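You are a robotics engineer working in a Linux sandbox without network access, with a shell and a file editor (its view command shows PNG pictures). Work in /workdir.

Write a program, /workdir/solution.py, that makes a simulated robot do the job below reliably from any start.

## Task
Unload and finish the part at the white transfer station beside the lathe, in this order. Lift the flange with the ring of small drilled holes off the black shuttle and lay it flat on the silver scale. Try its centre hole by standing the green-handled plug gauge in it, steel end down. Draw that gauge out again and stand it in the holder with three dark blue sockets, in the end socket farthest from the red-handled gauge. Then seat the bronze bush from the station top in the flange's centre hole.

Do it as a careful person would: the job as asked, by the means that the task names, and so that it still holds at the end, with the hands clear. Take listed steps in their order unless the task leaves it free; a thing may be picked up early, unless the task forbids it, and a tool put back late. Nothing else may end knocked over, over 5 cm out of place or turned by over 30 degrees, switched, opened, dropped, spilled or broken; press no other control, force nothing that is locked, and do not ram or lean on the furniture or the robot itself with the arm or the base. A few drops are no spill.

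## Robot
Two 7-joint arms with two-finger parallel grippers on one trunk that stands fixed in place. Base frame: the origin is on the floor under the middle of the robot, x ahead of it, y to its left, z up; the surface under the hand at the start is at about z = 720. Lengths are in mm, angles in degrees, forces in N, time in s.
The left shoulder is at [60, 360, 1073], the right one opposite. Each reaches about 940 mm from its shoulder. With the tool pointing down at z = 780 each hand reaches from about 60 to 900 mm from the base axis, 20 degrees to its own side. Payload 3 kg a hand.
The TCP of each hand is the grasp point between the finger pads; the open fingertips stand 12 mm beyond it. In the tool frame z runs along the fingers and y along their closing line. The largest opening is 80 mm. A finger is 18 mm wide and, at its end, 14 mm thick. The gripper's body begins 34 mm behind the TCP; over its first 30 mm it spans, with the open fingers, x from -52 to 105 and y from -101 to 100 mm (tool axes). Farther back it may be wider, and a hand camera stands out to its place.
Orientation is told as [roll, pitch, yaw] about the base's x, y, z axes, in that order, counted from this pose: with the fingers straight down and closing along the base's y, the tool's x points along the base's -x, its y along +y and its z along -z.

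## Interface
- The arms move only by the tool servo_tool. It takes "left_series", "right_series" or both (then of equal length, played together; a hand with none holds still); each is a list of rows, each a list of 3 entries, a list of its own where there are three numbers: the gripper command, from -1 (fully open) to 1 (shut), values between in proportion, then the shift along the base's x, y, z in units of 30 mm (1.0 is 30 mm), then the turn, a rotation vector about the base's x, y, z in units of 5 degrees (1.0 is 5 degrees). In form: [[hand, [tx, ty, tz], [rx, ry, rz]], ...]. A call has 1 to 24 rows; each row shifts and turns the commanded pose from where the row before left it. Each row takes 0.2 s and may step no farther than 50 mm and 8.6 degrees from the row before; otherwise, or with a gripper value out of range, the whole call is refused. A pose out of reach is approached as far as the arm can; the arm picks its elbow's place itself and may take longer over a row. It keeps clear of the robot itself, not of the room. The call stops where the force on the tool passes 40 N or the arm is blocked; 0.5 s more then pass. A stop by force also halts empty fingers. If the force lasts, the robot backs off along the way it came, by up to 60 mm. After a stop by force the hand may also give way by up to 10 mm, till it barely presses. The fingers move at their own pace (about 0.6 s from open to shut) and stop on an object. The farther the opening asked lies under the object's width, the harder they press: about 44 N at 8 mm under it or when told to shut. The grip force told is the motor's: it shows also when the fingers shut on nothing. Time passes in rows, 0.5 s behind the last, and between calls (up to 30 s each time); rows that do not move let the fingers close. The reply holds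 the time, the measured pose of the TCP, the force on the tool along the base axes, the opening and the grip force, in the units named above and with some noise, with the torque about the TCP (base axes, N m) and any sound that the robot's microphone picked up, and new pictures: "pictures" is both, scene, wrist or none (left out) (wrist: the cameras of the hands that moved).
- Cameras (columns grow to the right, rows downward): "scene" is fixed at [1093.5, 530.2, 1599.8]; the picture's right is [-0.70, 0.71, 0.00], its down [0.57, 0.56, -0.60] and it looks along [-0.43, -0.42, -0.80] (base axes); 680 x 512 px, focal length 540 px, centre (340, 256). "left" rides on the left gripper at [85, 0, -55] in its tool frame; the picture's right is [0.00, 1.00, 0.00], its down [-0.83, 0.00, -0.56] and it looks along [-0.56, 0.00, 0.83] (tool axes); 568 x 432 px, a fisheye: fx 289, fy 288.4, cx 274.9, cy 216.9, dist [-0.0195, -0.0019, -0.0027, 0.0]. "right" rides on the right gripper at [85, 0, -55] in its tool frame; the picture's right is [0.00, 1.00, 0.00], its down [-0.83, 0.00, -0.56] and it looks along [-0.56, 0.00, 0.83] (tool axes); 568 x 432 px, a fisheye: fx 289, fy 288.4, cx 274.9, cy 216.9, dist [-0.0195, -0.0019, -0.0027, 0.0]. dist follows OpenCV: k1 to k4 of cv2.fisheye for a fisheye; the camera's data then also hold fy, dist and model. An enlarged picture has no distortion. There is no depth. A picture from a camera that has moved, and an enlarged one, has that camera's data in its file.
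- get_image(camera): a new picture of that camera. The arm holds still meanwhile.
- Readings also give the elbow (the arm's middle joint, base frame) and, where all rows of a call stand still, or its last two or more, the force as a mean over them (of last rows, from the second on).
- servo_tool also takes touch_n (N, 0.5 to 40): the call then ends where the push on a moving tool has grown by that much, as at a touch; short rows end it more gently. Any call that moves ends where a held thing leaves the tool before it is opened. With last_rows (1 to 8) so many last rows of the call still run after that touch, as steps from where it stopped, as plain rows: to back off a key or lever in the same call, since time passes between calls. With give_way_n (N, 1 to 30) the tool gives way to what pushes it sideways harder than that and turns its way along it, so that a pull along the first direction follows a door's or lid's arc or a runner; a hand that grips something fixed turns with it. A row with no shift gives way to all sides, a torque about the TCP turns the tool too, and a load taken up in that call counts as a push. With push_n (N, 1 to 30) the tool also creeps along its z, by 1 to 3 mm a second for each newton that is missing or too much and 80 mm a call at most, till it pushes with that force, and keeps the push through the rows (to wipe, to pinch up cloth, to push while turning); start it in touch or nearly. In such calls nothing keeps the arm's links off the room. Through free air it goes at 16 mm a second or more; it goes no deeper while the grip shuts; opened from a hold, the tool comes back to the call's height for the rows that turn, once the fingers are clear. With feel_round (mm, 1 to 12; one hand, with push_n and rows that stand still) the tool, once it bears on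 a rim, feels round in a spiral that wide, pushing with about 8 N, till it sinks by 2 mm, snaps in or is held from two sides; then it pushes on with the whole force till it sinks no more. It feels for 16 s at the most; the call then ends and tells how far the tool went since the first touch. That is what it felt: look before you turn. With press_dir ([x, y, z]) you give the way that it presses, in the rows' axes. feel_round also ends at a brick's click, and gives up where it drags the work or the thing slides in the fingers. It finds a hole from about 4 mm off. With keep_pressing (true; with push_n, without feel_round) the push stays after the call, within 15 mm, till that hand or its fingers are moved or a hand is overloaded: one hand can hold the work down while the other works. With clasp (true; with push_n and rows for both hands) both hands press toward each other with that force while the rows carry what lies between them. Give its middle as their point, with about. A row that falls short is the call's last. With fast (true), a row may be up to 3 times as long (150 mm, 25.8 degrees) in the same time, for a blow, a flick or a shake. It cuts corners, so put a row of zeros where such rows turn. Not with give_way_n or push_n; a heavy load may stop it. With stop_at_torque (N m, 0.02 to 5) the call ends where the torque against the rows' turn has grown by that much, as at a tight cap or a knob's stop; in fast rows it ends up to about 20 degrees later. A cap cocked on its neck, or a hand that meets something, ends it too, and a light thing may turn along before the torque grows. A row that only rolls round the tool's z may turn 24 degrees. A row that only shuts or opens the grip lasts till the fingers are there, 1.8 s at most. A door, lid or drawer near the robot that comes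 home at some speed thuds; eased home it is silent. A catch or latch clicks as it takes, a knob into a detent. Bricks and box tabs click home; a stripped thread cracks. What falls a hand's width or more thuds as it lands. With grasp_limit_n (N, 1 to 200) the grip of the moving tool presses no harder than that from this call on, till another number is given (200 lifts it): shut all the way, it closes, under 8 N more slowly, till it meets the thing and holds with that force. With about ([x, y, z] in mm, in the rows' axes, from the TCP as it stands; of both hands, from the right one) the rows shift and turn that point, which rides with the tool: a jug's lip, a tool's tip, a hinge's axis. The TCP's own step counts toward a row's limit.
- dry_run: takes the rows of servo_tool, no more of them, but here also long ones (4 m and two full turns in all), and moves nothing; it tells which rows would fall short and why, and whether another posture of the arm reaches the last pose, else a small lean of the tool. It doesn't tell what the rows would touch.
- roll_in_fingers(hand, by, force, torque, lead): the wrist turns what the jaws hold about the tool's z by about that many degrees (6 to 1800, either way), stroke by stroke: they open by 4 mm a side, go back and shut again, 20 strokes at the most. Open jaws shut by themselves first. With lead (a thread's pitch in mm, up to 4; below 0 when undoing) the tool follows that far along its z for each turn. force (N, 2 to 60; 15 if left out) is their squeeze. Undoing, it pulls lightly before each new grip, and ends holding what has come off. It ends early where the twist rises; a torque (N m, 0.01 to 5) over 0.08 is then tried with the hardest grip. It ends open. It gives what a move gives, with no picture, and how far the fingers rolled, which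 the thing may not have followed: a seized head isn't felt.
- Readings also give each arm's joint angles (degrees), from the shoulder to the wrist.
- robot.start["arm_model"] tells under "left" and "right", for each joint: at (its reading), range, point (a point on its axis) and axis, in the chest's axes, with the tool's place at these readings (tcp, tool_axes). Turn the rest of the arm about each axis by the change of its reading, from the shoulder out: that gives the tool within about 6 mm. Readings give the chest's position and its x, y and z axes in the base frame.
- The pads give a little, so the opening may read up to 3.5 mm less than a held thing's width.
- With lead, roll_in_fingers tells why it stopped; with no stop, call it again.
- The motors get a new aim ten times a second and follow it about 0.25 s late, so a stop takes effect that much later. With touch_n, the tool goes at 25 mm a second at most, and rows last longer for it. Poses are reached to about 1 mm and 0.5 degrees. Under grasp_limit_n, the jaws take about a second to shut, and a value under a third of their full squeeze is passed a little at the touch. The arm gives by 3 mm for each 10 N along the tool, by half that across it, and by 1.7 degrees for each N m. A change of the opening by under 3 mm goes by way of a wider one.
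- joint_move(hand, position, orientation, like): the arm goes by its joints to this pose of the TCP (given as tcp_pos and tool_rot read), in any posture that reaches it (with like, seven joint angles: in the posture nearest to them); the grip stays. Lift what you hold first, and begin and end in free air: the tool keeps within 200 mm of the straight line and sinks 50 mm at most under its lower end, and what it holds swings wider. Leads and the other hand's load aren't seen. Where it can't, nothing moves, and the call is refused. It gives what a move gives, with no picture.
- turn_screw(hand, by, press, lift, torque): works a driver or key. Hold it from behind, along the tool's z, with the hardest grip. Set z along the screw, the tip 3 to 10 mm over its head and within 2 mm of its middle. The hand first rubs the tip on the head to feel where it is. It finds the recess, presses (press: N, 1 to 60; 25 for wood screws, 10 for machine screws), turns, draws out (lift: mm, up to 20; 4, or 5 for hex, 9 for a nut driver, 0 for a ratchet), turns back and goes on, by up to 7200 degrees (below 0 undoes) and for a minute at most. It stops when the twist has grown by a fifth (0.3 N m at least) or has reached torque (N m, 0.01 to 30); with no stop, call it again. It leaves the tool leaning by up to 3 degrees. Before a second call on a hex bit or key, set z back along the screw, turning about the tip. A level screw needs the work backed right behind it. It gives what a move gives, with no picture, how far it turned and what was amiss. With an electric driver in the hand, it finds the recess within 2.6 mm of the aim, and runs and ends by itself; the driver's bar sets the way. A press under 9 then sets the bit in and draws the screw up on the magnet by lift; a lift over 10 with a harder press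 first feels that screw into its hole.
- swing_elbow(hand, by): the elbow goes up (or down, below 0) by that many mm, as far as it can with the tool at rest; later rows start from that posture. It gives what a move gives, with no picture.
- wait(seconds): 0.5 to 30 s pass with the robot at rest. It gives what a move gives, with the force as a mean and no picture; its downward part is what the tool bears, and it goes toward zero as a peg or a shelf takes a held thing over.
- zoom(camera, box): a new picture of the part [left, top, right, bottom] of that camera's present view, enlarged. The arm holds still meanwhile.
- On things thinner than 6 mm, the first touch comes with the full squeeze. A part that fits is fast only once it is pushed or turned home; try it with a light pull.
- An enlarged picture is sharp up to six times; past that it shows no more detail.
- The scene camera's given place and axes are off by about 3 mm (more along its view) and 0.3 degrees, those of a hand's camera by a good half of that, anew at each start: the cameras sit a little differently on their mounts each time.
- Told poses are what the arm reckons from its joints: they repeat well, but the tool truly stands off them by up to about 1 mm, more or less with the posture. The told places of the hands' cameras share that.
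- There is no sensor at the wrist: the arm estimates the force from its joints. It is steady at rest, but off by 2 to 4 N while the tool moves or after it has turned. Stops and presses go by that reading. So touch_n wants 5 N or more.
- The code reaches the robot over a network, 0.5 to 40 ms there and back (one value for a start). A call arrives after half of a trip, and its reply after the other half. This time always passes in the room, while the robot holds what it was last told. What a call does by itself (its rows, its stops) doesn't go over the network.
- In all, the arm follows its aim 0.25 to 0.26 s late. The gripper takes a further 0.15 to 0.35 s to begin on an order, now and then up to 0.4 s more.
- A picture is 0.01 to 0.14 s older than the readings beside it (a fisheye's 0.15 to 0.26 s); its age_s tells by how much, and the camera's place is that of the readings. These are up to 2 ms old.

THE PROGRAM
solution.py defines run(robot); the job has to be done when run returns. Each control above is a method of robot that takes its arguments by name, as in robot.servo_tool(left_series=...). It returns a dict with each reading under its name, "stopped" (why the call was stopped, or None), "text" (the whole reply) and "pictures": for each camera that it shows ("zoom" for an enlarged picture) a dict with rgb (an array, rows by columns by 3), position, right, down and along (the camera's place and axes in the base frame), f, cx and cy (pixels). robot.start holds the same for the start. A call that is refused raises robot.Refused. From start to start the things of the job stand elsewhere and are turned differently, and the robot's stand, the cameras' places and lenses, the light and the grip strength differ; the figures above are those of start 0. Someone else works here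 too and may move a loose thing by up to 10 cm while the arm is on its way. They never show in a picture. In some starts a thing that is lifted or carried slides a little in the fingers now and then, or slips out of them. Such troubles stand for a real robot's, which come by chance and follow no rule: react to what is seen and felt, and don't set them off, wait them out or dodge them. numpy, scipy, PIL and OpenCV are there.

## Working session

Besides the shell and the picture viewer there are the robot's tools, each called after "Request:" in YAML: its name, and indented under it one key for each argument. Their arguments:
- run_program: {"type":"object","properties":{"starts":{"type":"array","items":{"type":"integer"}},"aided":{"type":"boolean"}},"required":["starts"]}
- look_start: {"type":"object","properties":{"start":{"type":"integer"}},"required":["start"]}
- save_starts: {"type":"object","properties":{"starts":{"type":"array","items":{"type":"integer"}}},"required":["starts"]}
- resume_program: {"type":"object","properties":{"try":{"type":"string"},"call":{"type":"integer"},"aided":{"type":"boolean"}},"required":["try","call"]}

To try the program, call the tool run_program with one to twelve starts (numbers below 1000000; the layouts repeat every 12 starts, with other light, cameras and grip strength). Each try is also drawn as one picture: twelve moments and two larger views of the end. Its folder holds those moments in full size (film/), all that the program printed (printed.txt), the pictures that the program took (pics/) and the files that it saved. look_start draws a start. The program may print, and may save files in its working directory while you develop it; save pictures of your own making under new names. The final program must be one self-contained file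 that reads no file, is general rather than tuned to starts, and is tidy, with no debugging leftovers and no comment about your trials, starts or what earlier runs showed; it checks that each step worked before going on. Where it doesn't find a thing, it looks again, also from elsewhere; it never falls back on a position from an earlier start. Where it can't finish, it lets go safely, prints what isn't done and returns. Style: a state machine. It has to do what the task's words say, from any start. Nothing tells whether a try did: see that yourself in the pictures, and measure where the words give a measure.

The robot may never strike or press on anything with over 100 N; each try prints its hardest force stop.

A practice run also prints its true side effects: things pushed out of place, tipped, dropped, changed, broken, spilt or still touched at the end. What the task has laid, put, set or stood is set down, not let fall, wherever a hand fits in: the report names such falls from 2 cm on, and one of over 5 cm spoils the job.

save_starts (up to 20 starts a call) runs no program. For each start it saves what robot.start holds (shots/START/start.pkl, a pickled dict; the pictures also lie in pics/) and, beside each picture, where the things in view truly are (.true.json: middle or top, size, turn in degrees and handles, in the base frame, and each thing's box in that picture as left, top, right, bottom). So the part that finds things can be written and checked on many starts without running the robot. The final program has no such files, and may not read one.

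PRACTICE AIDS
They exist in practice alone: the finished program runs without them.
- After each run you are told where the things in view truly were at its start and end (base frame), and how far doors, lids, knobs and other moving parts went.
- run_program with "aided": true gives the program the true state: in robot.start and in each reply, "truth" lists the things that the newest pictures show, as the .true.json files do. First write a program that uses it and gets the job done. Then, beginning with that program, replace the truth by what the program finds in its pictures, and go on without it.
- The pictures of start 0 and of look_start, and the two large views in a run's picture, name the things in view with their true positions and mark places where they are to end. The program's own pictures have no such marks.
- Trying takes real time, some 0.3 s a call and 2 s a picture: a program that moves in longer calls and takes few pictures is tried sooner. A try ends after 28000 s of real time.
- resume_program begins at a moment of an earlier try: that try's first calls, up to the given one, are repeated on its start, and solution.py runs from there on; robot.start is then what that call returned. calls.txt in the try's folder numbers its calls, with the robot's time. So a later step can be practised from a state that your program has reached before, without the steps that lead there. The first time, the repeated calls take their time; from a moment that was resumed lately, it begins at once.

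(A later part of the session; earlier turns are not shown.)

Request:
run_program:
  starts: [132,133,134,135,136,137,138,139,140,141,142,143]
  aided: false

```text
start 132: the program ran to its end; ended at 124 s after 93 calls; force stops 0; side effects: flange doesn't lie flat; picture: runs/054_start132/film.png
truly, at the start (base frame, mm): drilled flange middle [806.0, 382.0, 798.0], turned -45.0 degrees; parts scale middle [904.0, 144.0, 729.0], turned -105.0 degrees; green plug gauge middle [605.0, -26.0, 777.0], turned 162.0 degrees; drilled flange bore top [809.0, 379.0, 783.0], turned 11.0 degrees; left gauge socket top [515.0, -51.0, 728.0], turned -45.0 degrees; bronze bush middle [744.0, -181.0, 734.0], turned 104.0 degrees; red plug gauge middle [597.0, -133.0, 785.0], turned -46.0 degrees; gauge holder middle [556.0, -92.0, 736.0], turned -45.0 degrees
truly, at the end (base frame, mm): drilled flange middle [824.0, 375.0, 794.0], turned -38.0 degrees; parts scale middle [904.0, 144.0, 729.0], turned -105.0 degrees; green plug gauge middle [605.0, -26.0, 777.0], turned 162.0 degrees; drilled flange bore top [817.0, 372.0, 780.0], turned 19.0 degrees; left gauge socket top [515.0, -51.0, 728.0], turned -45.0 degrees; bronze bush middle [744.0, -181.0, 734.0], turned 104.0 degrees; shuttle middle [805.0, 382.0, 757.0], slid to 0.4 (shut 0.0, open 340.0)
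truly, parts that move: shuttle slides from 0 (shut) to 340 (open) mm: 0 at the start, 0 to 0.4 on the way, 0.4 at the end; parts scale tare button slides from 0 (shut) to 2 (open) mm: -0 at the start, -0 to -0 on the way, -0 at the end
Setback while going to lay the flange on the scale: the flange is not in the fingers.
Setback while going to lay the flange on the scale: no hand can take the flange there.
Setback while going to lay the flange on the scale: no hand can take the flange there.
Setback while going to lay the flange on the scale: no hand can take the flange there.
Setback while going to lay the flange on the scale: no hand can take the flange there.
Setback while going to lay the flange on the scale: no hand can take the flange there.
Setback while going to lay the flange on the scale: no hand can take the flange there.
Setback while going to lay the flange on the scale: no hand can take the flange there.
Setback while going to lay the flange on the scale: no hand can take the flange there.
Setback while going to lay the flange on the scale: no hand can take the flange there.
Setback while going to lay the flange on the scale: no hand can take the flange there.
Setback while going to lay the flange on the scale: no hand can take the flange there.
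Setback while going to lay the flange on the scale: no hand can take the flange there.
Setback while going to lay the flange on the scale: no hand can take the flange there.
Setback while going to lay the flange on the scale: no hand can take the flange there.
Not done: lay the flange on the scale; stand the green gauge in the flange's centre hole; stand the green gauge in the holder; seat the bush in the flange.

start 133: the program ran to its end; ended at 382 s after 269 calls; force stops 0; side effects: none; picture: runs/054_start133/film.png
truly, at the start (base frame, mm): drilled flange middle [840.0, 149.0, 798.0], turned -90.0 degrees; parts scale middle [783.0, -131.0, 729.0], turned -16.0 degrees; green plug gauge middle [324.0, 179.0, 777.0], turned 142.0 degrees; drilled flange bore top [840.0, 145.0, 783.0], turned -34.0 degrees; left gauge socket top [360.0, 95.0, 728.0], turned -90.0 degrees; bronze bush middle [437.0, -7.0, 734.0], turned 111.0 degrees; red plug gauge middle [360.0, -23.0, 785.0], turned -90.0 degrees; socket middle [340.0, 318.0, 734.0], turned -90.0 degrees; parts scale tare button middle [813.0, -229.0, 739.0], slid to -0.0 (shut 0.0, open 2.0); gauge holder middle [360.0, 37.0, 736.0], turned -90.0 degrees; shuttle middle [840.0, 150.0, 757.0], slid to 0.0 (shut 0.0, open 340.0)
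truly, at the end (base frame, mm): drilled flange middle [771.0, -138.0, 754.0], turned -122.0 degrees; parts scale middle [783.0, -131.0, 729.0], turned -16.0 degrees; green plug gauge middle [360.0, 95.0, 785.0], turned 170.0 degrees; drilled flange bore top [771.0, -138.0, 738.0], turned -67.0 degrees; left gauge socket top [360.0, 95.0, 728.0], turned -90.0 degrees; bronze bush middle [771.0, -137.0, 753.0], turned 21.0 degrees
truly, parts that move: parts scale tare button slides from 0 (shut) to 2 (open) mm: -0 at the start, -0 to -0 on the way, -0 at the end; shuttle slides from 0 (shut) to 340 (open) mm: 0 at the start, 0 to 0 on the way, 0 at the end; shuttle valve turns from -40 (shut) to 40 (open) degrees: -40 at the start, -40 to -40 on the way, -40 at the end; station air cock turns from 0 (shut) to 90 (open) degrees: 90 at the start, 90 to 90 on the way, 90 at the end
Done: lay the flange on the scale.
Done: stand the green gauge in the flange's centre hole.
Done: stand the green gauge in the holder.
Setback while going to seat the bush in the flange: the bush stands on the edge of the bore.
Done: seat the bush in the flange.
The job is done.

start 134: the program ran to its end; ended at 352 s after 251 calls; force stops 0; side effects: none; picture: runs/054_start134/film.png
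truly, at the start (base frame, mm): drilled flange middle [840.0, 49.0, 798.0], turned -90.0 degrees; parts scale middle [797.0, -194.0, 729.0], turned -5.0 degrees; green plug gauge middle [381.0, 72.0, 777.0], turned -24.0 degrees; drilled flange bore top [840.0, 45.0, 783.0], turned -34.0 degrees; left gauge socket top [360.0, -25.0, 728.0], turned -90.0 degrees; bronze bush middle [435.0, -110.0, 734.0], turned 123.0 degrees; red plug gauge middle [360.0, -143.0, 785.0], turned -90.0 degrees; socket middle [340.0, 198.0, 734.0], turned -90.0 degrees; gauge holder middle [360.0, -83.0, 736.0], turned -90.0 degrees; shuttle middle [840.0, 50.0, 757.0], slid to 0.0 (shut 0.0, open 340.0)
truly, at the end (base frame, mm): drilled flange middle [787.0, -196.0, 754.0], turned -64.0 degrees; parts scale middle [797.0, -194.0, 729.0], turned -5.0 degrees; green plug gauge middle [360.0, -26.0, 785.0], turned -9.0 degrees; drilled flange bore top [787.0, -196.0, 738.0], turned -9.0 degrees; left gauge socket top [360.0, -25.0, 728.0], turned -90.0 degrees; bronze bush middle [787.0, -196.0, 753.0], turned 3.0 degrees
truly, parts that move: shuttle slides from 0 (shut) to 340 (open) mm: 0 at the start, 0 to 0 on the way, 0 at the end; parts scale tare button slides from 0 (shut) to 2 (open) mm: -0 at the start, -0 to -0 on the way, -0 at the end; shuttle valve turns from -40 (shut) to 40 (open) degrees: -40 at the start, -40 to -40 on the way, -40 at the end; station air cock turns from 0 (shut) to 90 (open) degrees: 90 at the start, 90 to 90 on the way, 90 at the end
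Done: lay the flange on the scale.
Done: stand the green gauge in the flange's centre hole.
Done: stand the green gauge in the holder.
Done: seat the bush in the flange.
The job is done.

start 135: the program ran to its end; ended at 703 s after 443 calls; force stops 0; side effects: none; picture: runs/054_start135/film.png
truly, at the start (base frame, mm): drilled flange middle [771.0, 346.0, 798.0], turned -45.0 degrees; parts scale middle [875.0, 97.0, 729.0], turned 8.0 degrees; green plug gauge middle [356.0, 23.0, 777.0], turned 120.0 degrees; drilled flange bore top [774.0, 343.0, 783.0], turned 11.0 degrees; left gauge socket top [480.0, -86.0, 728.0], turned -45.0 degrees; bronze bush middle [733.0, -176.0, 734.0], turned -73.0 degrees; red plug gauge middle [562.0, -168.0, 785.0], turned -46.0 degrees; gauge holder middle [521.0, -127.0, 736.0], turned -45.0 degrees; socket middle [310.0, 56.0, 734.0], turned -45.0 degrees
truly, at the end (base frame, mm): drilled flange middle [867.0, 79.0, 754.0], turned 69.0 degrees; parts scale middle [875.0, 96.0, 729.0], turned 8.0 degrees; green plug gauge middle [482.0, -85.0, 785.0], turned 57.0 degrees; drilled flange bore top [867.0, 79.0, 738.0], turned 124.0 degrees; left gauge socket top [481.0, -86.0, 728.0], turned -45.0 degrees; bronze bush middle [867.0, 79.0, 753.0], turned 106.0 degrees; shuttle middle [770.0, 347.0, 757.0], slid to 0.0 (shut 0.0, open 340.0)
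truly, parts that move: shuttle slides from 0 (shut) to 340 (open) mm: 0 at the start, 0 to 0 on the way, 0 at the end; parts scale tare button slides from 0 (shut) to 2 (open) mm: -0 at the start, -0 to -0 on the way, -0 at the end; shuttle valve turns from -40 (shut) to 40 (open) degrees: -40 at the start, -40 to -40 on the way, -40 at the end; station air cock turns from 0 (shut) to 90 (open) degrees: 90 at the start, 90 to 90 on the way, 90 at the end
Setback while going to lay the flange on the scale: the scale is not where it was seen.
Done: lay the flange on the scale.
Done: stand the green gauge in the flange's centre hole.
Done: stand the green gauge in the holder.
Setback while going to seat the bush in the flange: the bush does not go down.
Setback while going to seat the bush in the flange: the bush does not go down.
Setback while going to seat the bush in the flange: the bush does not go down.
Setback while going to seat the bush in the flange: the bush does not go down.
Done: seat the bush in the flange.
The job is done.

start 136: the program ran to its end; ended at 788 s after 729 calls; force stops 0; side effects: go gauge on the floor; picture: runs/054_start136/film.png
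truly, at the start (base frame, mm): drilled flange middle [790.0, -301.0, 798.0], turned -90.0 degrees; parts scale middle [628.0, -551.0, 729.0], turned 62.0 degrees; green plug gauge middle [335.0, -220.0, 777.0], turned 151.0 degrees; drilled flange bore top [790.0, -305.0, 783.0], turned -34.0 degrees; left gauge socket top [310.0, -364.0, 728.0], turned -90.0 degrees; bronze bush middle [444.0, -407.0, 734.0], turned 84.0 degrees; red plug gauge middle [310.0, -481.0, 785.0], turned -90.0 degrees; gauge holder middle [310.0, -422.0, 736.0], turned -90.0 degrees
truly, at the end (base frame, mm): drilled flange middle [632.0, -554.0, 754.0], turned 93.0 degrees; parts scale middle [628.0, -551.0, 729.0], turned 62.0 degrees; green plug gauge middle [-88.0, -766.0, 13.0], turned -29.0 degrees; drilled flange bore top [632.0, -554.0, 738.0], turned 148.0 degrees; left gauge socket top [310.0, -364.0, 728.0], turned -90.0 degrees; bronze bush middle [444.0, -407.0, 734.0], turned 84.0 degrees; parts scale tare button middle [730.0, -543.0, 739.0], slid to -0.0 (shut 0.0, open 2.0); red plug gauge middle [310.0, -481.0, 785.0], turned -90.0 degrees; gauge holder middle [310.0, -422.0, 736.0], turned -90.0 degrees
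truly, parts that move: parts scale tare button slides from 0 (shut) to 2 (open) mm: -0 at the start, -0 to -0 on the way, -0 at the end; shuttle slides from 0 (shut) to 340 (open) mm: 0 at the start, 0 to 0 on the way, 0 at the end; station air cock turns from 0 (shut) to 90 (open) degrees: 90 at the start, 89.9 to 90 on the way, 89.9 at the end; shuttle valve turns from -40 (shut) to 40 (open) degrees: -40 at the start, -40 to -40 on the way, -40 at the end
Done: lay the flange on the scale.
Setback while going to stand the green gauge in the flange's centre hole: the green gauge is not in the fingers.
Setback while going to stand the green gauge in the flange's centre hole: not found: green gauge.
Setback while going to stand the green gauge in the flange's centre hole: not found: green gauge.
Setback while going to stand the green gauge in the flange's centre hole: not found: green gauge.
Setback while going to stand the green gauge in the flange's centre hole: not found: green gauge.
Setback while going to stand the green gauge in the flange's centre hole: not found: green gauge.
Setback while going to stand the green gauge in the flange's centre hole: not found: green gauge.
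Setback while going to stand the green gauge in the flange's centre hole: not found: green gauge.
Setback while going to stand the green gauge in the flange's centre hole: not found: green gauge.
Setback while going to stand the green gauge in the flange's centre hole: not found: green gauge.
Setback while going to stand the green gauge in the flange's centre hole: not found: green gauge.
Setback while going to stand the green gauge in the flange's centre hole: not found: green gauge.
Setback while going to stand the green gauge in the flange's centre hole: not found: green gauge.
Setback while going to stand the green gauge in the flange's centre hole: not found: green gauge.
Setback while going to stand the green gauge in the flange's centre hole: not found: green gauge.
Not done: stand the green gauge in the flange's centre hole; stand the green gauge in the holder; seat the bush in the flange.

start 137: the program ran to its end; ended at 341 s after 239 calls; force stops 0; side effects: none; picture: runs/054_start137/film.png
truly, at the start (base frame, mm): drilled flange middle [790.0, -301.0, 798.0], turned -90.0 degrees; parts scale middle [790.0, -547.0, 729.0], turned -121.0 degrees; green plug gauge middle [375.0, -416.0, 777.0], turned -3.0 degrees; drilled flange bore top [790.0, -305.0, 783.0], turned -34.0 degrees; left gauge socket top [310.0, -375.0, 728.0], turned -90.0 degrees; bronze bush middle [303.0, -649.0, 734.0], turned 18.0 degrees; red plug gauge middle [310.0, -492.0, 785.0], turned -90.0 degrees; gauge holder middle [310.0, -433.0, 736.0], turned -90.0 degrees; parts scale tare button middle [688.0, -549.0, 739.0], slid to -0.0 (shut 0.0, open 2.0)
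truly, at the end (base frame, mm): drilled flange middle [738.0, -511.0, 754.0], turned -19.0 degrees; parts scale middle [734.0, -515.0, 729.0], turned -121.0 degrees; green plug gauge middle [310.0, -375.0, 785.0], turned -40.0 degrees; drilled flange bore top [738.0, -511.0, 738.0], turned 36.0 degrees; left gauge socket top [310.0, -375.0, 728.0], turned -90.0 degrees; bronze bush middle [738.0, -511.0, 753.0], turned 8.0 degrees; parts scale tare button middle [632.0, -519.0, 739.0], slid to -0.0 (shut 0.0, open 2.0); red plug gauge middle [310.0, -492.0, 785.0], turned -90.0 degrees; gauge holder middle [310.0, -433.0, 736.0], turned -90.0 degrees
truly, parts that move: parts scale tare button slides from 0 (shut) to 2 (open) mm: -0 at the start, -0 to -0 on the way, -0 at the end; shuttle slides from 0 (shut) to 340 (open) mm: 0 at the start, 0 to 0 on the way, 0 at the end; jog handwheel turns from 0 (shut) to 360 (open) degrees: 0 at the start, 0 to 0 on the way, 0 at the end; lathe emergency stop slides from 0 (shut) to 7 (open) mm: 0 at the start, 0 to 0 on the way, 0 at the end; chuck button slides from 0 (shut) to 4 (open) mm: -0 at the start, -0 to -0 on the way, -0 at the end; shuttle valve turns from -40 (shut) to 40 (open) degrees: -40 at the start, -40 to -40 on the way, -40 at the end; station air cock turns from 0 (shut) to 90 (open) degrees: 90 at the start, 90 to 90 on the way, 90 at the end
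Setback while going to lay the flange on the scale: the scale is not where it was seen.
Done: lay the flange on the scale.
Done: stand the green gauge in the flange's centre hole.
Done: stand the green gauge in the holder.
Done: seat the bush in the flange.
The job is done.

start 138: the program ran to its end; ended at 364 s after 239 calls; force stops 0; side effects: none; picture: runs/054_start138/film.png
truly, at the start (base frame, mm): drilled flange middle [771.0, 346.0, 798.0], turned -45.0 degrees; parts scale middle [882.0, 168.0, 729.0], turned 126.0 degrees; green plug gauge middle [407.0, 36.0, 777.0], turned -46.0 degrees; drilled flange bore top [774.0, 343.0, 783.0], turned 11.0 degrees; left gauge socket top [457.0, -18.0, 728.0], turned -45.0 degrees; bronze bush middle [658.0, -46.0, 734.0], turned 33.0 degrees; red plug gauge middle [540.0, -101.0, 785.0], turned -45.0 degrees; gauge holder middle [498.0, -59.0, 736.0], turned -45.0 degrees; shuttle middle [770.0, 347.0, 757.0], slid to 0.0 (shut 0.0, open 340.0)
truly, at the end (base frame, mm): drilled flange middle [885.0, 168.0, 754.0], turned 82.0 degrees; parts scale middle [882.0, 168.0, 729.0], turned 126.0 degrees; green plug gauge middle [457.0, -18.0, 785.0], turned -155.0 degrees; drilled flange bore top [885.0, 168.0, 738.0], turned 137.0 degrees; left gauge socket top [457.0, -18.0, 728.0], turned -45.0 degrees; bronze bush middle [885.0, 168.0, 753.0], turned 135.0 degrees; shuttle middle [770.0, 347.0, 757.0], slid to 0.0 (shut 0.0, open 340.0)
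truly, parts that move: shuttle slides from 0 (shut) to 340 (open) mm: 0 at the start, 0 to 0 on the way, 0 at the end; parts scale tare button slides from 0 (shut) to 2 (open) mm: -0 at the start, -0 to -0 on the way, -0 at the end; shuttle valve turns from -40 (shut) to 40 (open) degrees: -40 at the start, -40 to -40 on the way, -40 at the end; station air cock turns from 0 (shut) to 90 (open) degrees: 90 at the start, 90 to 90 on the way, 90 at the end
Done: lay the flange on the scale.
Done: stand the green gauge in the flange's centre hole.
Done: stand the green gauge in the holder.
Done: seat the bush in the flange.
The job is done.

start 139: the program ran to its end; ended at 309 s after 214 calls; force stops 0; side effects: none; picture: runs/054_start139/film.png
truly, at the start (base frame, mm): drilled flange middle [771.0, 346.0, 798.0], turned -45.0 degrees; parts scale middle [928.0, 151.0, 729.0], turned 129.0 degrees; green plug gauge middle [324.0, 58.0, 777.0], turned -6.0 degrees; drilled flange bore top [774.0, 343.0, 783.0], turned 11.0 degrees; left gauge socket top [468.0, -29.0, 728.0], turned -45.0 degrees; bronze bush middle [395.0, 19.0, 734.0], turned -76.0 degrees; red plug gauge middle [550.0, -112.0, 785.0], turned -45.0 degrees; gauge holder middle [509.0, -70.0, 736.0], turned -45.0 degrees; shuttle middle [771.0, 347.0, 757.0], slid to 0.0 (shut 0.0, open 340.0)
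truly, at the end (base frame, mm): drilled flange middle [873.0, 149.0, 754.0], turned 85.0 degrees; parts scale middle [928.0, 151.0, 729.0], turned 129.0 degrees; green plug gauge middle [468.0, -28.0, 785.0], turned -95.0 degrees; drilled flange bore top [873.0, 149.0, 738.0], turned 140.0 degrees; left gauge socket top [468.0, -29.0, 728.0], turned -45.0 degrees; bronze bush middle [873.0, 149.0, 753.0], turned -133.0 degrees; shuttle middle [771.0, 347.0, 757.0], slid to 0.0 (shut 0.0, open 340.0)
truly, parts that move: shuttle slides from 0 (shut) to 340 (open) mm: 0 at the start, 0 to 0 on the way, 0 at the end; parts scale tare button slides from 0 (shut) to 2 (open) mm: -0 at the start, -0 to -0 on the way, -0 at the end; station air cock turns from 0 (shut) to 90 (open) degrees: 90 at the start, 90 to 90 on the way, 90 at the end; shuttle valve turns from -40 (shut) to 40 (open) degrees: -40 at the start, -40 to -40 on the way, -40 at the end
Done: lay the flange on the scale.
Done: stand the green gauge in the flange's centre hole.
Done: stand the green gauge in the holder.
Done: seat the bush in the flange.
The job is done.

start 140: the program ran to its end; ended at 375 s after 266 calls; force stops 0; side effects: none; picture: runs/054_start140/film.png
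truly, at the start (base frame, mm): drilled flange middle [840.0, 149.0, 798.0], turned -90.0 degrees; parts scale middle [756.0, -110.0, 729.0], turned 156.0 degrees; green plug gauge middle [357.0, 176.0, 777.0], turned 44.0 degrees; drilled flange bore top [840.0, 145.0, 783.0], turned -34.0 degrees; left gauge socket top [360.0, 106.0, 728.0], turned -90.0 degrees; bronze bush middle [390.0, -195.0, 734.0], turned 70.0 degrees; socket middle [340.0, 329.0, 734.0], turned -90.0 degrees; parts scale tare button middle [741.0, -9.0, 739.0], slid to -0.0 (shut 0.0, open 2.0); gauge holder middle [360.0, 48.0, 736.0], turned -90.0 degrees; red plug gauge middle [360.0, -12.0, 785.0], turned -90.0 degrees
truly, at the end (base frame, mm): drilled flange middle [738.0, -119.0, 754.0], turned -146.0 degrees; parts scale middle [756.0, -110.0, 729.0], turned 156.0 degrees; green plug gauge middle [359.0, 106.0, 785.0], turned 78.0 degrees; drilled flange bore top [738.0, -119.0, 738.0], turned -91.0 degrees; left gauge socket top [360.0, 106.0, 728.0], turned -90.0 degrees; bronze bush middle [738.0, -119.0, 753.0], turned 61.0 degrees
truly, parts that move: parts scale tare button slides from 0 (shut) to 2 (open) mm: -0 at the start, -0 to -0 on the way, -0 at the end; shuttle slides from 0 (shut) to 340 (open) mm: 0 at the start, 0 to 0 on the way, 0 at the end; shuttle valve turns from -40 (shut) to 40 (open) degrees: -40 at the start, -40 to -40 on the way, -40 at the end; station air cock turns from 0 (shut) to 90 (open) degrees: 90 at the start, 90 to 90 on the way, 90 at the end
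Done: lay the flange on the scale.
Done: stand the green gauge in the flange's centre hole.
Done: stand the green gauge in the holder.
Setback while going to seat the bush in the flange: the bush stands on the edge of the bore.
Setback while going to seat the bush in the flange: the bush stands on the edge of the bore.
Done: seat the bush in the flange.
The job is done.

start 141: the program ran to its end; ended at 288 s after 197 calls; force stops 0; side effects: none; picture: runs/054_start141/film.png
truly, at the start (base frame, mm): drilled flange middle [771.0, 346.0, 798.0], turned -45.0 degrees; parts scale middle [810.0, 101.0, 729.0], turned 108.0 degrees; green plug gauge middle [356.0, 100.0, 777.0], turned 7.0 degrees; drilled flange bore top [774.0, 343.0, 783.0], turned 11.0 degrees; left gauge socket top [468.0, -29.0, 728.0], turned -45.0 degrees; bronze bush middle [603.0, -47.0, 734.0], turned -150.0 degrees; red plug gauge middle [550.0, -112.0, 785.0], turned -45.0 degrees; gauge holder middle [509.0, -70.0, 736.0], turned -45.0 degrees; socket middle [296.0, 115.0, 734.0], turned -45.0 degrees
truly, at the end (base frame, mm): drilled flange middle [800.0, 101.0, 754.0], turned 15.0 degrees; parts scale middle [810.0, 101.0, 729.0], turned 109.0 degrees; green plug gauge middle [466.0, -29.0, 785.0], turned 5.0 degrees; drilled flange bore top [800.0, 101.0, 738.0], turned 70.0 degrees; left gauge socket top [467.0, -29.0, 728.0], turned -45.0 degrees; bronze bush middle [800.0, 101.0, 753.0], turned -5.0 degrees; shuttle middle [771.0, 347.0, 757.0], slid to 0.0 (shut 0.0, open 340.0)
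truly, parts that move: shuttle slides from 0 (shut) to 340 (open) mm: 0 at the start, 0 to 0 on the way, 0 at the end; parts scale tare button slides from 0 (shut) to 2 (open) mm: -0 at the start, -0 to -0 on the way, -0 at the end; station air cock turns from 0 (shut) to 90 (open) degrees: 90 at the start, 90 to 90 on the way, 90 at the end; shuttle valve turns from -40 (shut) to 40 (open) degrees: -40 at the start, -40 to -40 on the way, -40 at the end
Done: lay the flange on the scale.
Done: stand the green gauge in the flange's centre hole.
Done: stand the green gauge in the holder.
Done: seat the bush in the flange.
The job is done.

start 142: the program ran to its end; ended at 304 s after 209 calls; force stops 0; side effects: none; picture: runs/054_start142/film.png
truly, at the start (base frame, mm): drilled flange middle [840.0, 149.0, 798.0], turned -90.0 degrees; parts scale middle [716.0, -42.0, 729.0], turned 69.0 degrees; green plug gauge middle [350.0, 192.0, 777.0], turned 29.0 degrees; drilled flange bore top [840.0, 145.0, 783.0], turned -34.0 degrees; left gauge socket top [328.0, 50.0, 728.0], turned -90.0 degrees; bronze bush middle [599.0, -205.0, 734.0], turned 24.0 degrees; parts scale tare button middle [816.0, -21.0, 739.0], slid to -0.0 (shut 0.0, open 2.0); red plug gauge middle [328.0, -66.0, 785.0], turned -91.0 degrees; gauge holder middle [328.0, -8.0, 736.0], turned -90.0 degrees; socket middle [308.0, 270.0, 734.0], turned -90.0 degrees
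truly, at the end (base frame, mm): drilled flange middle [707.0, -40.0, 754.0], turned -140.0 degrees; parts scale middle [716.0, -42.0, 729.0], turned 69.0 degrees; green plug gauge middle [327.0, 50.0, 785.0], turned -19.0 degrees; drilled flange bore top [707.0, -40.0, 738.0], turned -85.0 degrees; left gauge socket top [328.0, 50.0, 728.0], turned -90.0 degrees; bronze bush middle [707.0, -40.0, 753.0], turned 44.0 degrees
truly, parts that move: parts scale tare button slides from 0 (shut) to 2 (open) mm: -0 at the start, -0 to -0 on the way, -0 at the end; shuttle slides from 0 (shut) to 340 (open) mm: 0 at the start, 0 to 0 on the way, 0 at the end; station air cock turns from 0 (shut) to 90 (open) degrees: 90 at the start, 90 to 90 on the way, 90 at the end; shuttle valve turns from -40 (shut) to 40 (open) degrees: -40 at the start, -40 to -40 on the way, -40 at the end
Done: lay the flange on the scale.
Done: stand the green gauge in the flange's centre hole.
Done: stand the green gauge in the holder.
Done: seat the bush in the flange.
The job is done.

start 143: the program ran to its end; ended at 504 s after 335 calls; force stops 0; side effects: none; picture: runs/054_start143/film.png
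truly, at the start (base frame, mm): drilled flange middle [840.0, 149.0, 798.0], turned -90.0 degrees; parts scale middle [798.0, -116.0, 729.0], turned -76.0 degrees; green plug gauge middle [357.0, 186.0, 777.0], turned -169.0 degrees; drilled flange bore top [840.0, 145.0, 783.0], turned -34.0 degrees; left gauge socket top [360.0, 111.0, 728.0], turned -90.0 degrees; bronze bush middle [437.0, -166.0, 734.0], turned -159.0 degrees; parts scale tare button middle [727.0, -190.0, 739.0], slid to -0.0 (shut 0.0, open 2.0); red plug gauge middle [360.0, -7.0, 785.0], turned -90.0 degrees; shuttle middle [840.0, 150.0, 757.0], slid to 0.0 (shut 0.0, open 340.0); gauge holder middle [360.0, 53.0, 736.0], turned -90.0 degrees
truly, at the end (base frame, mm): drilled flange middle [789.0, -118.0, 754.0], turned -132.0 degrees; parts scale middle [798.0, -116.0, 729.0], turned -76.0 degrees; green plug gauge middle [361.0, 111.0, 785.0], turned 20.0 degrees; drilled flange bore top [789.0, -118.0, 738.0], turned -77.0 degrees; left gauge socket top [360.0, 111.0, 728.0], turned -90.0 degrees; bronze bush middle [789.0, -118.0, 753.0], turned -139.0 degrees
truly, parts that move: parts scale tare button slides from 0 (shut) to 2 (open) mm: -0 at the start, -0 to -0 on the way, -0 at the end; shuttle slides from 0 (shut) to 340 (open) mm: 0 at the start, 0 to 0 on the way, 0 at the end; shuttle valve turns from -40 (shut) to 40 (open) degrees: -40 at the start, -40 to -40 on the way, -40 at the end; station air cock turns from 0 (shut) to 90 (open) degrees: 90 at the start, 90 to 90 on the way, 90 at the end
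Setback while going to lay the flange on the scale: a finger landed on the flange.
Done: lay the flange on the scale.
Done: stand the green gauge in the flange's centre hole.
Done: stand the green gauge in the holder.
Done: seat the bush in the flange.
The job is done.
```

View /workdir/runs/054_start132/film.png

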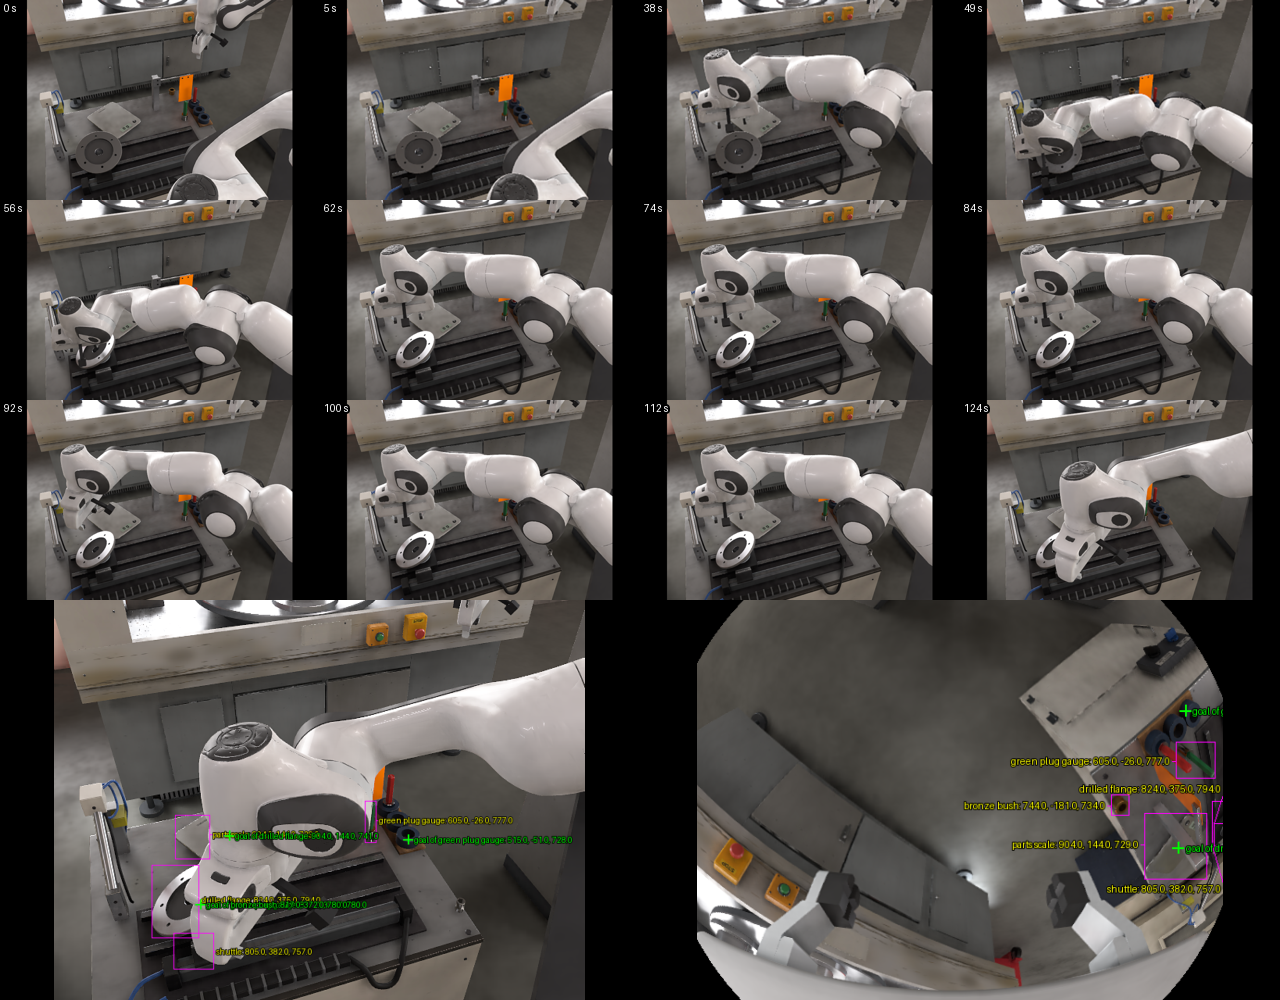

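```bash
cd /workdir/dev; cat src/70_handling.py; cat adopt.py; head -c 3500 ../runs/054_start132/calls.txt
```

```text
# ---------------------------------------------------------------- how things are taken and put

# A step takes a thing to a support, where it sinks by that depth.
Step = namedtuple("Step", "thing support depth words")
LAY_FLANGE, TRY_BORE, STOW_GAUGE, SEAT_BUSH = STEPS = (
    Step(FLANGE, SCALE, 0.0, "lay the flange on the scale"),
    Step(GAUGE, FLANGE, BORE_MOUTH, "stand the green gauge in the flange's centre hole"),
    Step(GAUGE, HOLDER, SOCKET_TOP - SOCKET_FLOOR, "stand the green gauge in the holder"),
    Step(BUSH, FLANGE, COLLAR_SEAT, "seat the bush in the flange"),
)

# A hold is the tool's frame in the thing's frame; the fingers close along the thing's y.
Handling = namedtuple("Handling", [
    "opening",      # of the fingers, to take the thing
    "squeeze",      # of the fingers, to carry it
    "widths",       # between which the fingers read when they hold it
    "load",         # the thing as spheres
    "holds",        # the usual holds, with their costs
    "makeshifts",   # holds for where there is no room for those
    "heights",      # between which a hold is still good for the job
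    "pitches",      # likewise
    "leans",        # at which the thing may be let go at a stopover
    "grips",        # for when it has fallen
    "regrips",      # tool poses, of which one must be free where it is laid down along x
])

# A grip is at a height along a fallen thing, with the fingers up to so far askew.
# A makeshift grip only serves to bring the thing into the open.
Grip = namedtuple("Grip", "height skew makeshift")


def pitched_holds(height, costs):
    return [(frame_of([0, 0, height, 0, pitch, 0]), cost) for pitch, cost in costs.items()]


def wreath(radius, z, count, size):
    return np.c_[ring(radius, z, count=count)[:, :3], np.full(count, size)]


HANDLING = {
    # One finger goes into the centre hole and the other over the rim.
    FLANGE: Handling(
        opening=FULL_OPENING, squeeze=FULL_GRIP, widths=(70.0, 79.0),
        load=np.vstack([wreath(83, 29, 24, 8), wreath(55, 34, 8, 14), wreath(22, 11, 8, 11)]),
        holds=[(frame_of([0, side * 51.7, 21, 0, 0, 0]), 0) for side in (-1, 1)], makeshifts=[],
        heights=(0, 50), pitches=(-45, 45), leans=(0,), grips=[], regrips=[]),
    GAUGE: Handling(
        opening=44.0, squeeze=FULL_GRIP, widths=(11.0, 33.0),
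        load=np.vstack([balls(16, [0], [0], [14, 26]), balls(10, [0], [0], range(46, 107, 15))]),
        holds=pitched_holds(92, {20: 0, 10: 3, 28: 3, 0: 8, 36: 10, 50: 25, -20: 25}),
        makeshifts=pitched_holds(108, {20: 0, 0: 5, 40: 10, -28: 20, 55: 25}),
        heights=(70, 112), pitches=(-30, 58), leans=(0, 94),
        grips=[Grip(101, 30, False), Grip(85, 30, False), Grip(105, 45, True), Grip(78, 45, True),
               Grip(52, 30, True), Grip(17, 15, True)],
        regrips=[[93, 0, 17, 0, 0, 0], [93, 0, 17, 0, 0, 180]]),
    # The bush is cradled: with the hand upright, its collar rests on the pads even if they lose their grip.
    # A hard squeeze would shoot it out.  If it is upside down, it is first laid on its side.
    BUSH: Handling(
        opening=52.0, squeeze=GENTLE_GRIP, widths=(22.0, 46.0), load=balls(16, [0], [0], [14]),
        holds=pitched_holds(17, {0: 0, 10: 8, 20: 10, -12: 12, -20: 16, 28: 22}),
        makeshifts=pitched_holds(30, {10: 0, 20: 0, -12: 5, -23: 8, 35: 10, 48: 20, -35: 20}),
        heights=(13, 38), pitches=(-24, 38), leans=(0, 11, 22, 31, 85, 100, 113, 180),
        grips=[Grip(26, 15, False), Grip(14, 90, True)],
        regrips=[[26, 0, 23, 0, 36, 0], [26, 0, 23, 0, -25, 180]]),
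}
HOVER, LIFT, LOW_LIFT = 45.0, 55.0, 16.0
SECOND_STOPOVER, DEAD_END = 60.0, 400.0     # what a stopover costs if it only leads to another, or nowhere
SPINS = spin(np.arange(0.0, 360.0, 10.0))
# The way into the bore: how far a plug's low edge is beyond the wall and under the mouth, and its tilt.
ENTRY_PATH = [(-5, -3, 17), (-5, 3.5, 17), (2.5, 4.5, 17), (4, 6, 11), (5.5, 6, 0), (4.7, 6, 0)]
# Where the bush stands, counted from its seat, while the fingers shift up to this height of it.
LEDGE, COLLAR_HOLD = frame([27, 0, COLLAR_SEAT]), 28.0

# A way tells which arm takes the thing in which pose, how it then holds it, and in which pose it
# puts it on which support (None for a stopover on the station top), tilting it to which side.
Way = namedtuple("Way", "cost arm pick hold put support side", defaults=[np.inf] + [None] * 6)


def cheapest(ways):
    return min(ways, key=lambda way: way.cost, default=Way())


def alike(tools, pose):
    """Whether the fingers would stand much as they do in a pose."""
    other = frame_of(pose)
    return ((np.linalg.norm(origin_of(tools) - origin_of(other), axis=-1) < 12)
            & (np.abs(tools[:, :3, 1] @ other[:3, 1]) > 0.9))


def tightness(room):
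    return np.where(room < LEAST_ROOM, np.inf, (30.0 - room).clip(0) ** 2 / 20)


def has_fallen(name, place):
    return name != FLANGE and slant(axis_of(place)) > 12


def grip_shift(name, hold):
    """How far the fingers must shift up a thing before it can go into the bore."""
    height = origin_of(hold)[2]
    return COLLAR_HOLD - height if name == BUSH and height < COLLAR_HOLD - 3 else 0.0


def load_of(name, hold):
    load = HANDLING[name].load
    return np.c_[carry_points(np.linalg.inv(hold), load[:, :3]), load[:, 3]]


def leaned(name, angle):
    """The frame of a thing that touches the ground leaning about its y."""
    place = frame(np.zeros(3), turn([0, angle, 0]))
    return frame(-UP * carry_points(place, MODELS[name].hull)[:, 2].min()) @ place if angle else place


def off_ground(tool):
    """A tool's frame over the ground, raised a little if the fingers would reach into it."""
    fingers = finger_balls(FULL_OPENING / 2)
    lowest = np.min(carry_points(tool, fingers[:, :3])[:, 2] - fingers[:, 3])
    return frame(UP * np.clip(2 - lowest, 0, 12)) @ tool


def lined_up(axis, point, height, tool):
    """The hold on a fallen thing; it turns about the gripped point to line up with the fingers."""
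    across = tool[:3, 1]
    if abs(axis @ across) > 0.71:
        axis, across = across * np.sign(axis @ across), unit(np.cross(UP, across))
    else:
        axis = unit(axis - (axis @ across) * across)
    return np.linalg.inv(frame(point - height * axis, np.c_[np.cross(across, axis), across, axis])) @ tool


def entry(side, ahead, depth, tilt):
    """A plug's frame, counted from the bore's mouth, as it leans over its low edge to one side along y."""
    return (frame([0, side * ahead, -depth])
            @ turned_about([0, side * PLUG_RADIUS, 0], turn([-side * tilt, 0, 0])))


def scale_margin(points):
    """How far a hub at these points of the scale's frame is from the edge, and from a tare key at either end."""
    edge_gap = np.min(SCALE_HALF - np.abs(points[..., :2]), axis=-1)
    key_gap = np.minimum(apart(points, TARE_KEY), apart(-points, TARE_KEY)) - 25
    return np.minimum(edge_gap, key_gap) - HUB_RADIUS


def seat_of(step, places):
    """Where the step's thing belongs."""
    if step.support == SCALE:
        return places[SCALE] @ frame(UP * SCALE_TOP)
    if step.support == FLANGE:
        return places[FLANGE] @ frame(UP * (BORE_MOUTH - step.depth))
    ends = sockets(places[HOLDER])[::2]
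    return ends[apart(origin_of(ends), origin_of(places[RED_GAUGE])).argmax()]


class Options:
    """The ways to take a step's thing and to put it down, as things stand.

    The first arm is preferred, and poses near those that have failed are not.
    """

    def __init__(self, bench, step, arms, failed):
        self.bench, self.step, self.arms, self.failed = bench, step, arms, failed
        self.thing, self.handling = step.thing, HANDLING[step.thing]

    def planner(self, arm, hold=None, support=None):
        beneath = {None: (), HOLDER: (HOLDER,)}.get(support, (FLANGE, SCALE))
        load = NO_LOAD if hold is None else load_of(self.thing, hold)
        return Planner(arm, self.bench.obstacles(self.thing, *beneath), self.handling.opening, load, down=True)

    def best_pose(self, planner, frames, costs, holds, yaw, limit=np.inf):
        """Choose one of a thing's frames, with room for all the holds; give the first hold's pose there."""
        tools = frames @ holds[0]
        poses = planner.build.poses(tools)
        costs = (costs + 0.02 * np.abs(poses[:, 5] - yaw) + 25 * np.abs(tools[:, 2, 1])
                 + sum(30 * alike(tools, pose) for pose in self.failed)
                 + np.where(slant(-axis_of(tools)) > 70, np.inf, 0))
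        bound = costs + tightness(planner.build.posture(poses).slack)
        order = np.argsort(bound)[:np.sum(bound < limit)]
        for first in range(0, len(order), 500):
            batch = order[first:first + 500]
            live = batch[planner.room(poses[batch]) >= LEAST_ROOM]
            if len(live):
                break
        else:
            return None, np.inf
        poses = poses[live]
        passes = [raised(poses, height) for height in (0.0, LIFT / 2, LIFT)]
        passes += [planner.build.poses(frames[live] @ hold) for hold in holds[1:]]
        room = np.min([planner.room(each) for each in passes], axis=0)
        roofed = np.min([planner.room(raised(poses, height)) for height in (90, 130)], axis=0) < 0
        totals = costs[live] + tightness(room) + 6 * roofed
        return poses[totals.argmin()], totals.min()

    def upright_picks(self, arm, place, holds):
        for hold, cost in holds:
            pose, cost = self.best_pose(self.planner(arm), place @ SPINS, cost, [hold], arm.aim[5])
            if cost < np.inf:
                yield Way(cost, arm, pose, hold)

    def free_picks(self, arm, place, grip):
        """Picks from any side, for a thing that has fallen or is hemmed in."""
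        axis = axis_of(place)
        on_end = abs(axis[2]) > 0.94
        if on_end:
            grip = grip._replace(height=BUSH_TOP / 2 + 8 * axis[2], skew=90)
        point = origin_of(place) + grip.height * axis
        swings = self.thing == GAUGE and not grip.makeshift
        loose = [(0, -5, 5), (0, -6, 6), (0, -12, 12, -24, 24)] if grip.makeshift else [[0]] * 3
        rises, asides, aheads, rolls, skews, flips = combinations(
            (4.5, 7.5, 12) if self.thing == GAUGE else (0, 3.5, 7.5), *loose,
            range(-grip.skew, grip.skew + 1, 15), (0, 180)).T
        yaws = bearing(axis) + flips + skews
        points = point + np.outer(rises, UP) + asides[:, None] * heading(yaws + 90) + aheads[:, None] * heading(yaws)
        costs = rises ** 2 / 4 + np.abs(asides) + 2 * np.abs(aheads) + (not on_end) * wrap(skews, 90) ** 2 / 30
        costs[swings & (rises > 10)] = np.inf
        planner = self.planner(arm)
        for pitch in (0, 15, -15, 30, -27, 43, -42):
            tools = frame_of(np.c_[points, rolls, np.full(len(yaws), pitch), yaws])
            pose, cost = self.best_pose(planner, tools, costs + 0.3 * abs(pitch), [np.eye(4)], arm.aim[5])
            if cost < (np.inf if grip.makeshift else 60):
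                yield Way(cost, arm, pose, lined_up(UP if swings else axis, point, grip.height, frame_of(pose)))

    def picks(self, place, makeshift=False):
        """The ways to take the thing, the best first."""
        holds = self.handling.makeshifts if makeshift else self.handling.holds
        picks, fallen = [], has_fallen(self.thing, place)
        for rank, arm in enumerate(self.arms):
            ways = [] if fallen else list(self.upright_picks(arm, place, holds))
            if fallen or (makeshift and self.thing == BUSH and not ways):
                ways = [way for grip in self.handling.grips if grip.makeshift == makeshift
                        for way in self.free_picks(arm, place, grip)]
            picks += [way._replace(cost=way.cost + 4 * rank) for way in ways]
        return sorted(picks, key=lambda way: way.cost)

    def to_support(self, way):
        step, hold = self.step, way.hold
        _, _, height, _, pitch, _ = pose_of(hold)
        if (axis_of(hold)[2] > 0 or height != np.clip(height, *self.handling.heights)
                or pitch != np.clip(pitch, *self.handling.pitches)):
            return
        points = np.zeros((1, 3))
        if step.support == SCALE:
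            points = lattice(range(-60, 61, 6), range(-84, 85, 6))
            points = points[scale_margin(points) > -10]
        frames = (seat_of(step, self.bench.places) @ frame(points)[:, None] @ SPINS).reshape(-1, 4, 4)
        costs = np.repeat(2 * apart(points, (0, 0)) - 3 * scale_margin(points).clip(max=0), len(SPINS))
        planner = self.planner(way.arm, hold, step.support)
        shift = grip_shift(self.thing, hold)
        for side in (-1, 1) if step.support == FLANGE else (0,):
            holds = [frame(UP * shift) @ hold]
            if side:
                holds.append(frame(UP * step.depth) @ entry(side, *ENTRY_PATH[2]) @ holds[0])
            if shift:
                holds.append(LEDGE @ hold)
            pose, cost = self.best_pose(planner, frames, costs, holds, way.pick[5])
            if cost < np.inf:
                yield way._replace(cost=way.cost + cost, put=raised(pose, -shift), support=step.support, side=side)

    def direct(self, picks):
        return cheapest(way for pick in picks for way in self.to_support(pick))

    def open_spots(self, near):
        """Places on the open part of the station top, each turned every way, and their costs."""
        grid = lattice(range(-440, 101, 30), range(-335, -109, 25))
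        points = carry_points(self.bench.station, grid)
        solids = self.bench.solids(self.thing) + self.bench.fixed([BASE_PLATE])
        room = np.min([grid[:, 1] - STATION_Y[0],
                       *(solid.distance(points + UP * height) for solid in solids for height in (5, 45))], axis=0)
        costs = 0.01 * apart(points, near) + 0.5 * (70 - room).clip(0)
        best = [k for k in np.argsort(costs) if room[k] > 28][:60]
        return frame(points[best])[:, None] @ SPINS, costs[best, None]

    def onward_costs(self, spots, lying):
        """What it would cost to take the thing up again from each spot, and to go on with it."""
        def taking(arm, hold):
            poses = arm.poses(spots @ hold).reshape(-1, 6)
            return tightness(self.planner(arm).room(poses)).reshape(-1, len(SPINS))

        if lying:
            return np.min([taking(arm, frame_of(pose)) for arm in self.arms for pose in self.handling.regrips], axis=0)
        costs = np.full(spots.shape[:2], np.inf)
        for arm in self.arms:
            ways = (self.direct([Way(cost, arm, arm.aim, hold)]) for hold, cost in self.handling.holds)
            for way in itertools.islice((way for way in ways if way.cost < np.inf), 4):
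                costs = np.minimum(costs, way.cost + taking(arm, way.hold).min(axis=1, keepdims=True))
        return costs.clip(max=costs.min() + SECOND_STOPOVER)

    def stopover(self, picks, dead_end):
        """The best way to a place on the station top; one from which there is no way on costs that much."""
        spots, spot_costs = self.open_spots(picks[0].pick)
        best, onward = Way(), {}
        for lean, pick, flip in itertools.product(self.handling.leans, picks, (0, 180)):
            lying, least = 45 < lean < 135, pick.cost + 3 * lean
            if least >= best.cost or not len(spots):
                continue
            if lying not in onward:
                onward[lying] = (spot_costs + self.onward_costs(spots, lying).clip(max=dead_end)).ravel()
            hold = off_ground(leaned(self.thing, lean) @ spin(flip) @ pick.hold)
            pose, cost = self.best_pose(self.planner(pick.arm, pick.hold), spots.reshape(-1, 4, 4),
                                        least + onward[lying], [hold], pick.pick[5], best.cost)
            best = cheapest([best, pick._replace(cost=cost, put=pose, support=None, side=0)])
        return best

    def best_way(self, picks, dead_end=np.inf):
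        """Straight to the support if that can be done, else to a place from which it can."""
        way = self.direct(picks)
        return way if way.cost < np.inf or not picks else self.stopover(picks[:20], dead_end)

    def way_from(self, place):
        way = self.best_way(self.picks(place))
        return way if way.cost < np.inf else self.best_way(self.picks(place, makeshift=True))


def adopt(j,hand,held=None,opening=None):
    """take over the state of a try that has no log: arms from readings, things from the truth"""
    rep=j.robot.wait(seconds=0.5); j.robot.get_image(camera='scene'); j.robot.get_image(camera=hand)
    for a in j.arms: a.read(rep); a.aim=a.pose
    j.arm=j.arms[hand=='right']; j.held=held; j.arm.opening=opening if opening is not None else 0.0 if held else j.arm.width
    for n in MODELS:
        t=j.robot.T.get(NAMES[n])
        if not t or t['tilt']>10: continue
        P=frame(np.array(t['centre'])-UP*HALF[n],turn(UP*t['yaw']))
        if n==held: j.hold=np.linalg.inv(frame(origin_of(P),turn(UP*j.arm.pose[5])))@j.arm.tool; j.bench.forget(n,origin_of(P))
        else: j.bench.note(n,P)
1 0.4 s get_image
2 0.4 s get_image
3 0.4 s get_image
4 2.4 s servo_tool
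5 3.9 s servo_tool
6 5.4 s servo_tool
7 6.7 s servo_tool
8 8.4 s servo_tool
9 10.1 s servo_tool
10 11.8 s servo_tool
11 13.4 s servo_tool
12 14.9 s servo_tool
13 16.4 s servo_tool
14 17.5 s swing_elbow
15 19.0 s servo_tool
16 19.8 s swing_elbow
17 20.6 s swing_elbow
18 21.4 s swing_elbow
19 21.4 s get_image
20 38.2 s servo_tool
21 38.2 s get_image
22 42.1 s servo_tool
23 43.2 s swing_elbow
24 43.2 s get_image
25 44.5 s servo_tool
26 45.6 s servo_tool
27 48.7 s servo_tool
28 48.7 s get_image
29 50.5 s servo_tool
30 53.7 s servo_tool
31 55.6 s servo_tool
32 55.6 s get_image
33 58.3 s servo_tool
34 58.3 s get_image
35 60.5 s servo_tool
36 60.5 s get_image
37 62.2 s servo_tool
38 62.2 s get_image
39 65.2 s servo_tool
40 65.2 s get_image
41 66.7 s servo_tool
42 66.7 s get_image
43 69.6 s servo_tool
44 69.6 s get_image
45 71.4 s servo_tool
46 71.4 s get_image
47 72.8 s servo_tool
48 72.8 s get_image
49 74.4 s servo_tool
50 74.5 s get_image
51 77.5 s servo_tool
52 77.5 s get_image
53 79.0 s servo_tool
54 79.0 s get_image
55 82.0 s servo_tool
56 82.0 s get_image
57 83.8 s servo_tool
58 83.8 s get_image
59 85.3 s servo_tool
60 85.3 s get_image
61 87.0 s servo_tool
62 87.0 s get_image
63 90.0 s servo_tool
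64 90.0 s get_image
65 91.5 s servo_tool
66 91.5 s get_image
67 94.5 s servo_tool
68 94.5 s get_image
69 96.3 s servo_tool
70 96.3 s get_image
71 97.6 s servo_tool
72 97.6 s get_image
73 99.5 s servo_tool
74 99.5 s get_image
75 102.5 s servo_tool
76 102.5 s get_image
77 104.0 s servo_tool
78 104.0 s get_image
79 107.0 s servo_tool
80 107.0 s get_image
81 108.8 s servo_tool
82 108.8 s get_image
83 110.1 s servo_tool
84 110.1 s get_image
85 111.9 s servo_tool
86 111.9 s get_image
87 114.9 s servo_tool
88 114.9 s get_image
89 116.4 s servo_tool
90 119.1 s servo_tool
91 121.0 s servo_tool
92 122.7 s servo_tool
93 124.2 s servo_tool
```

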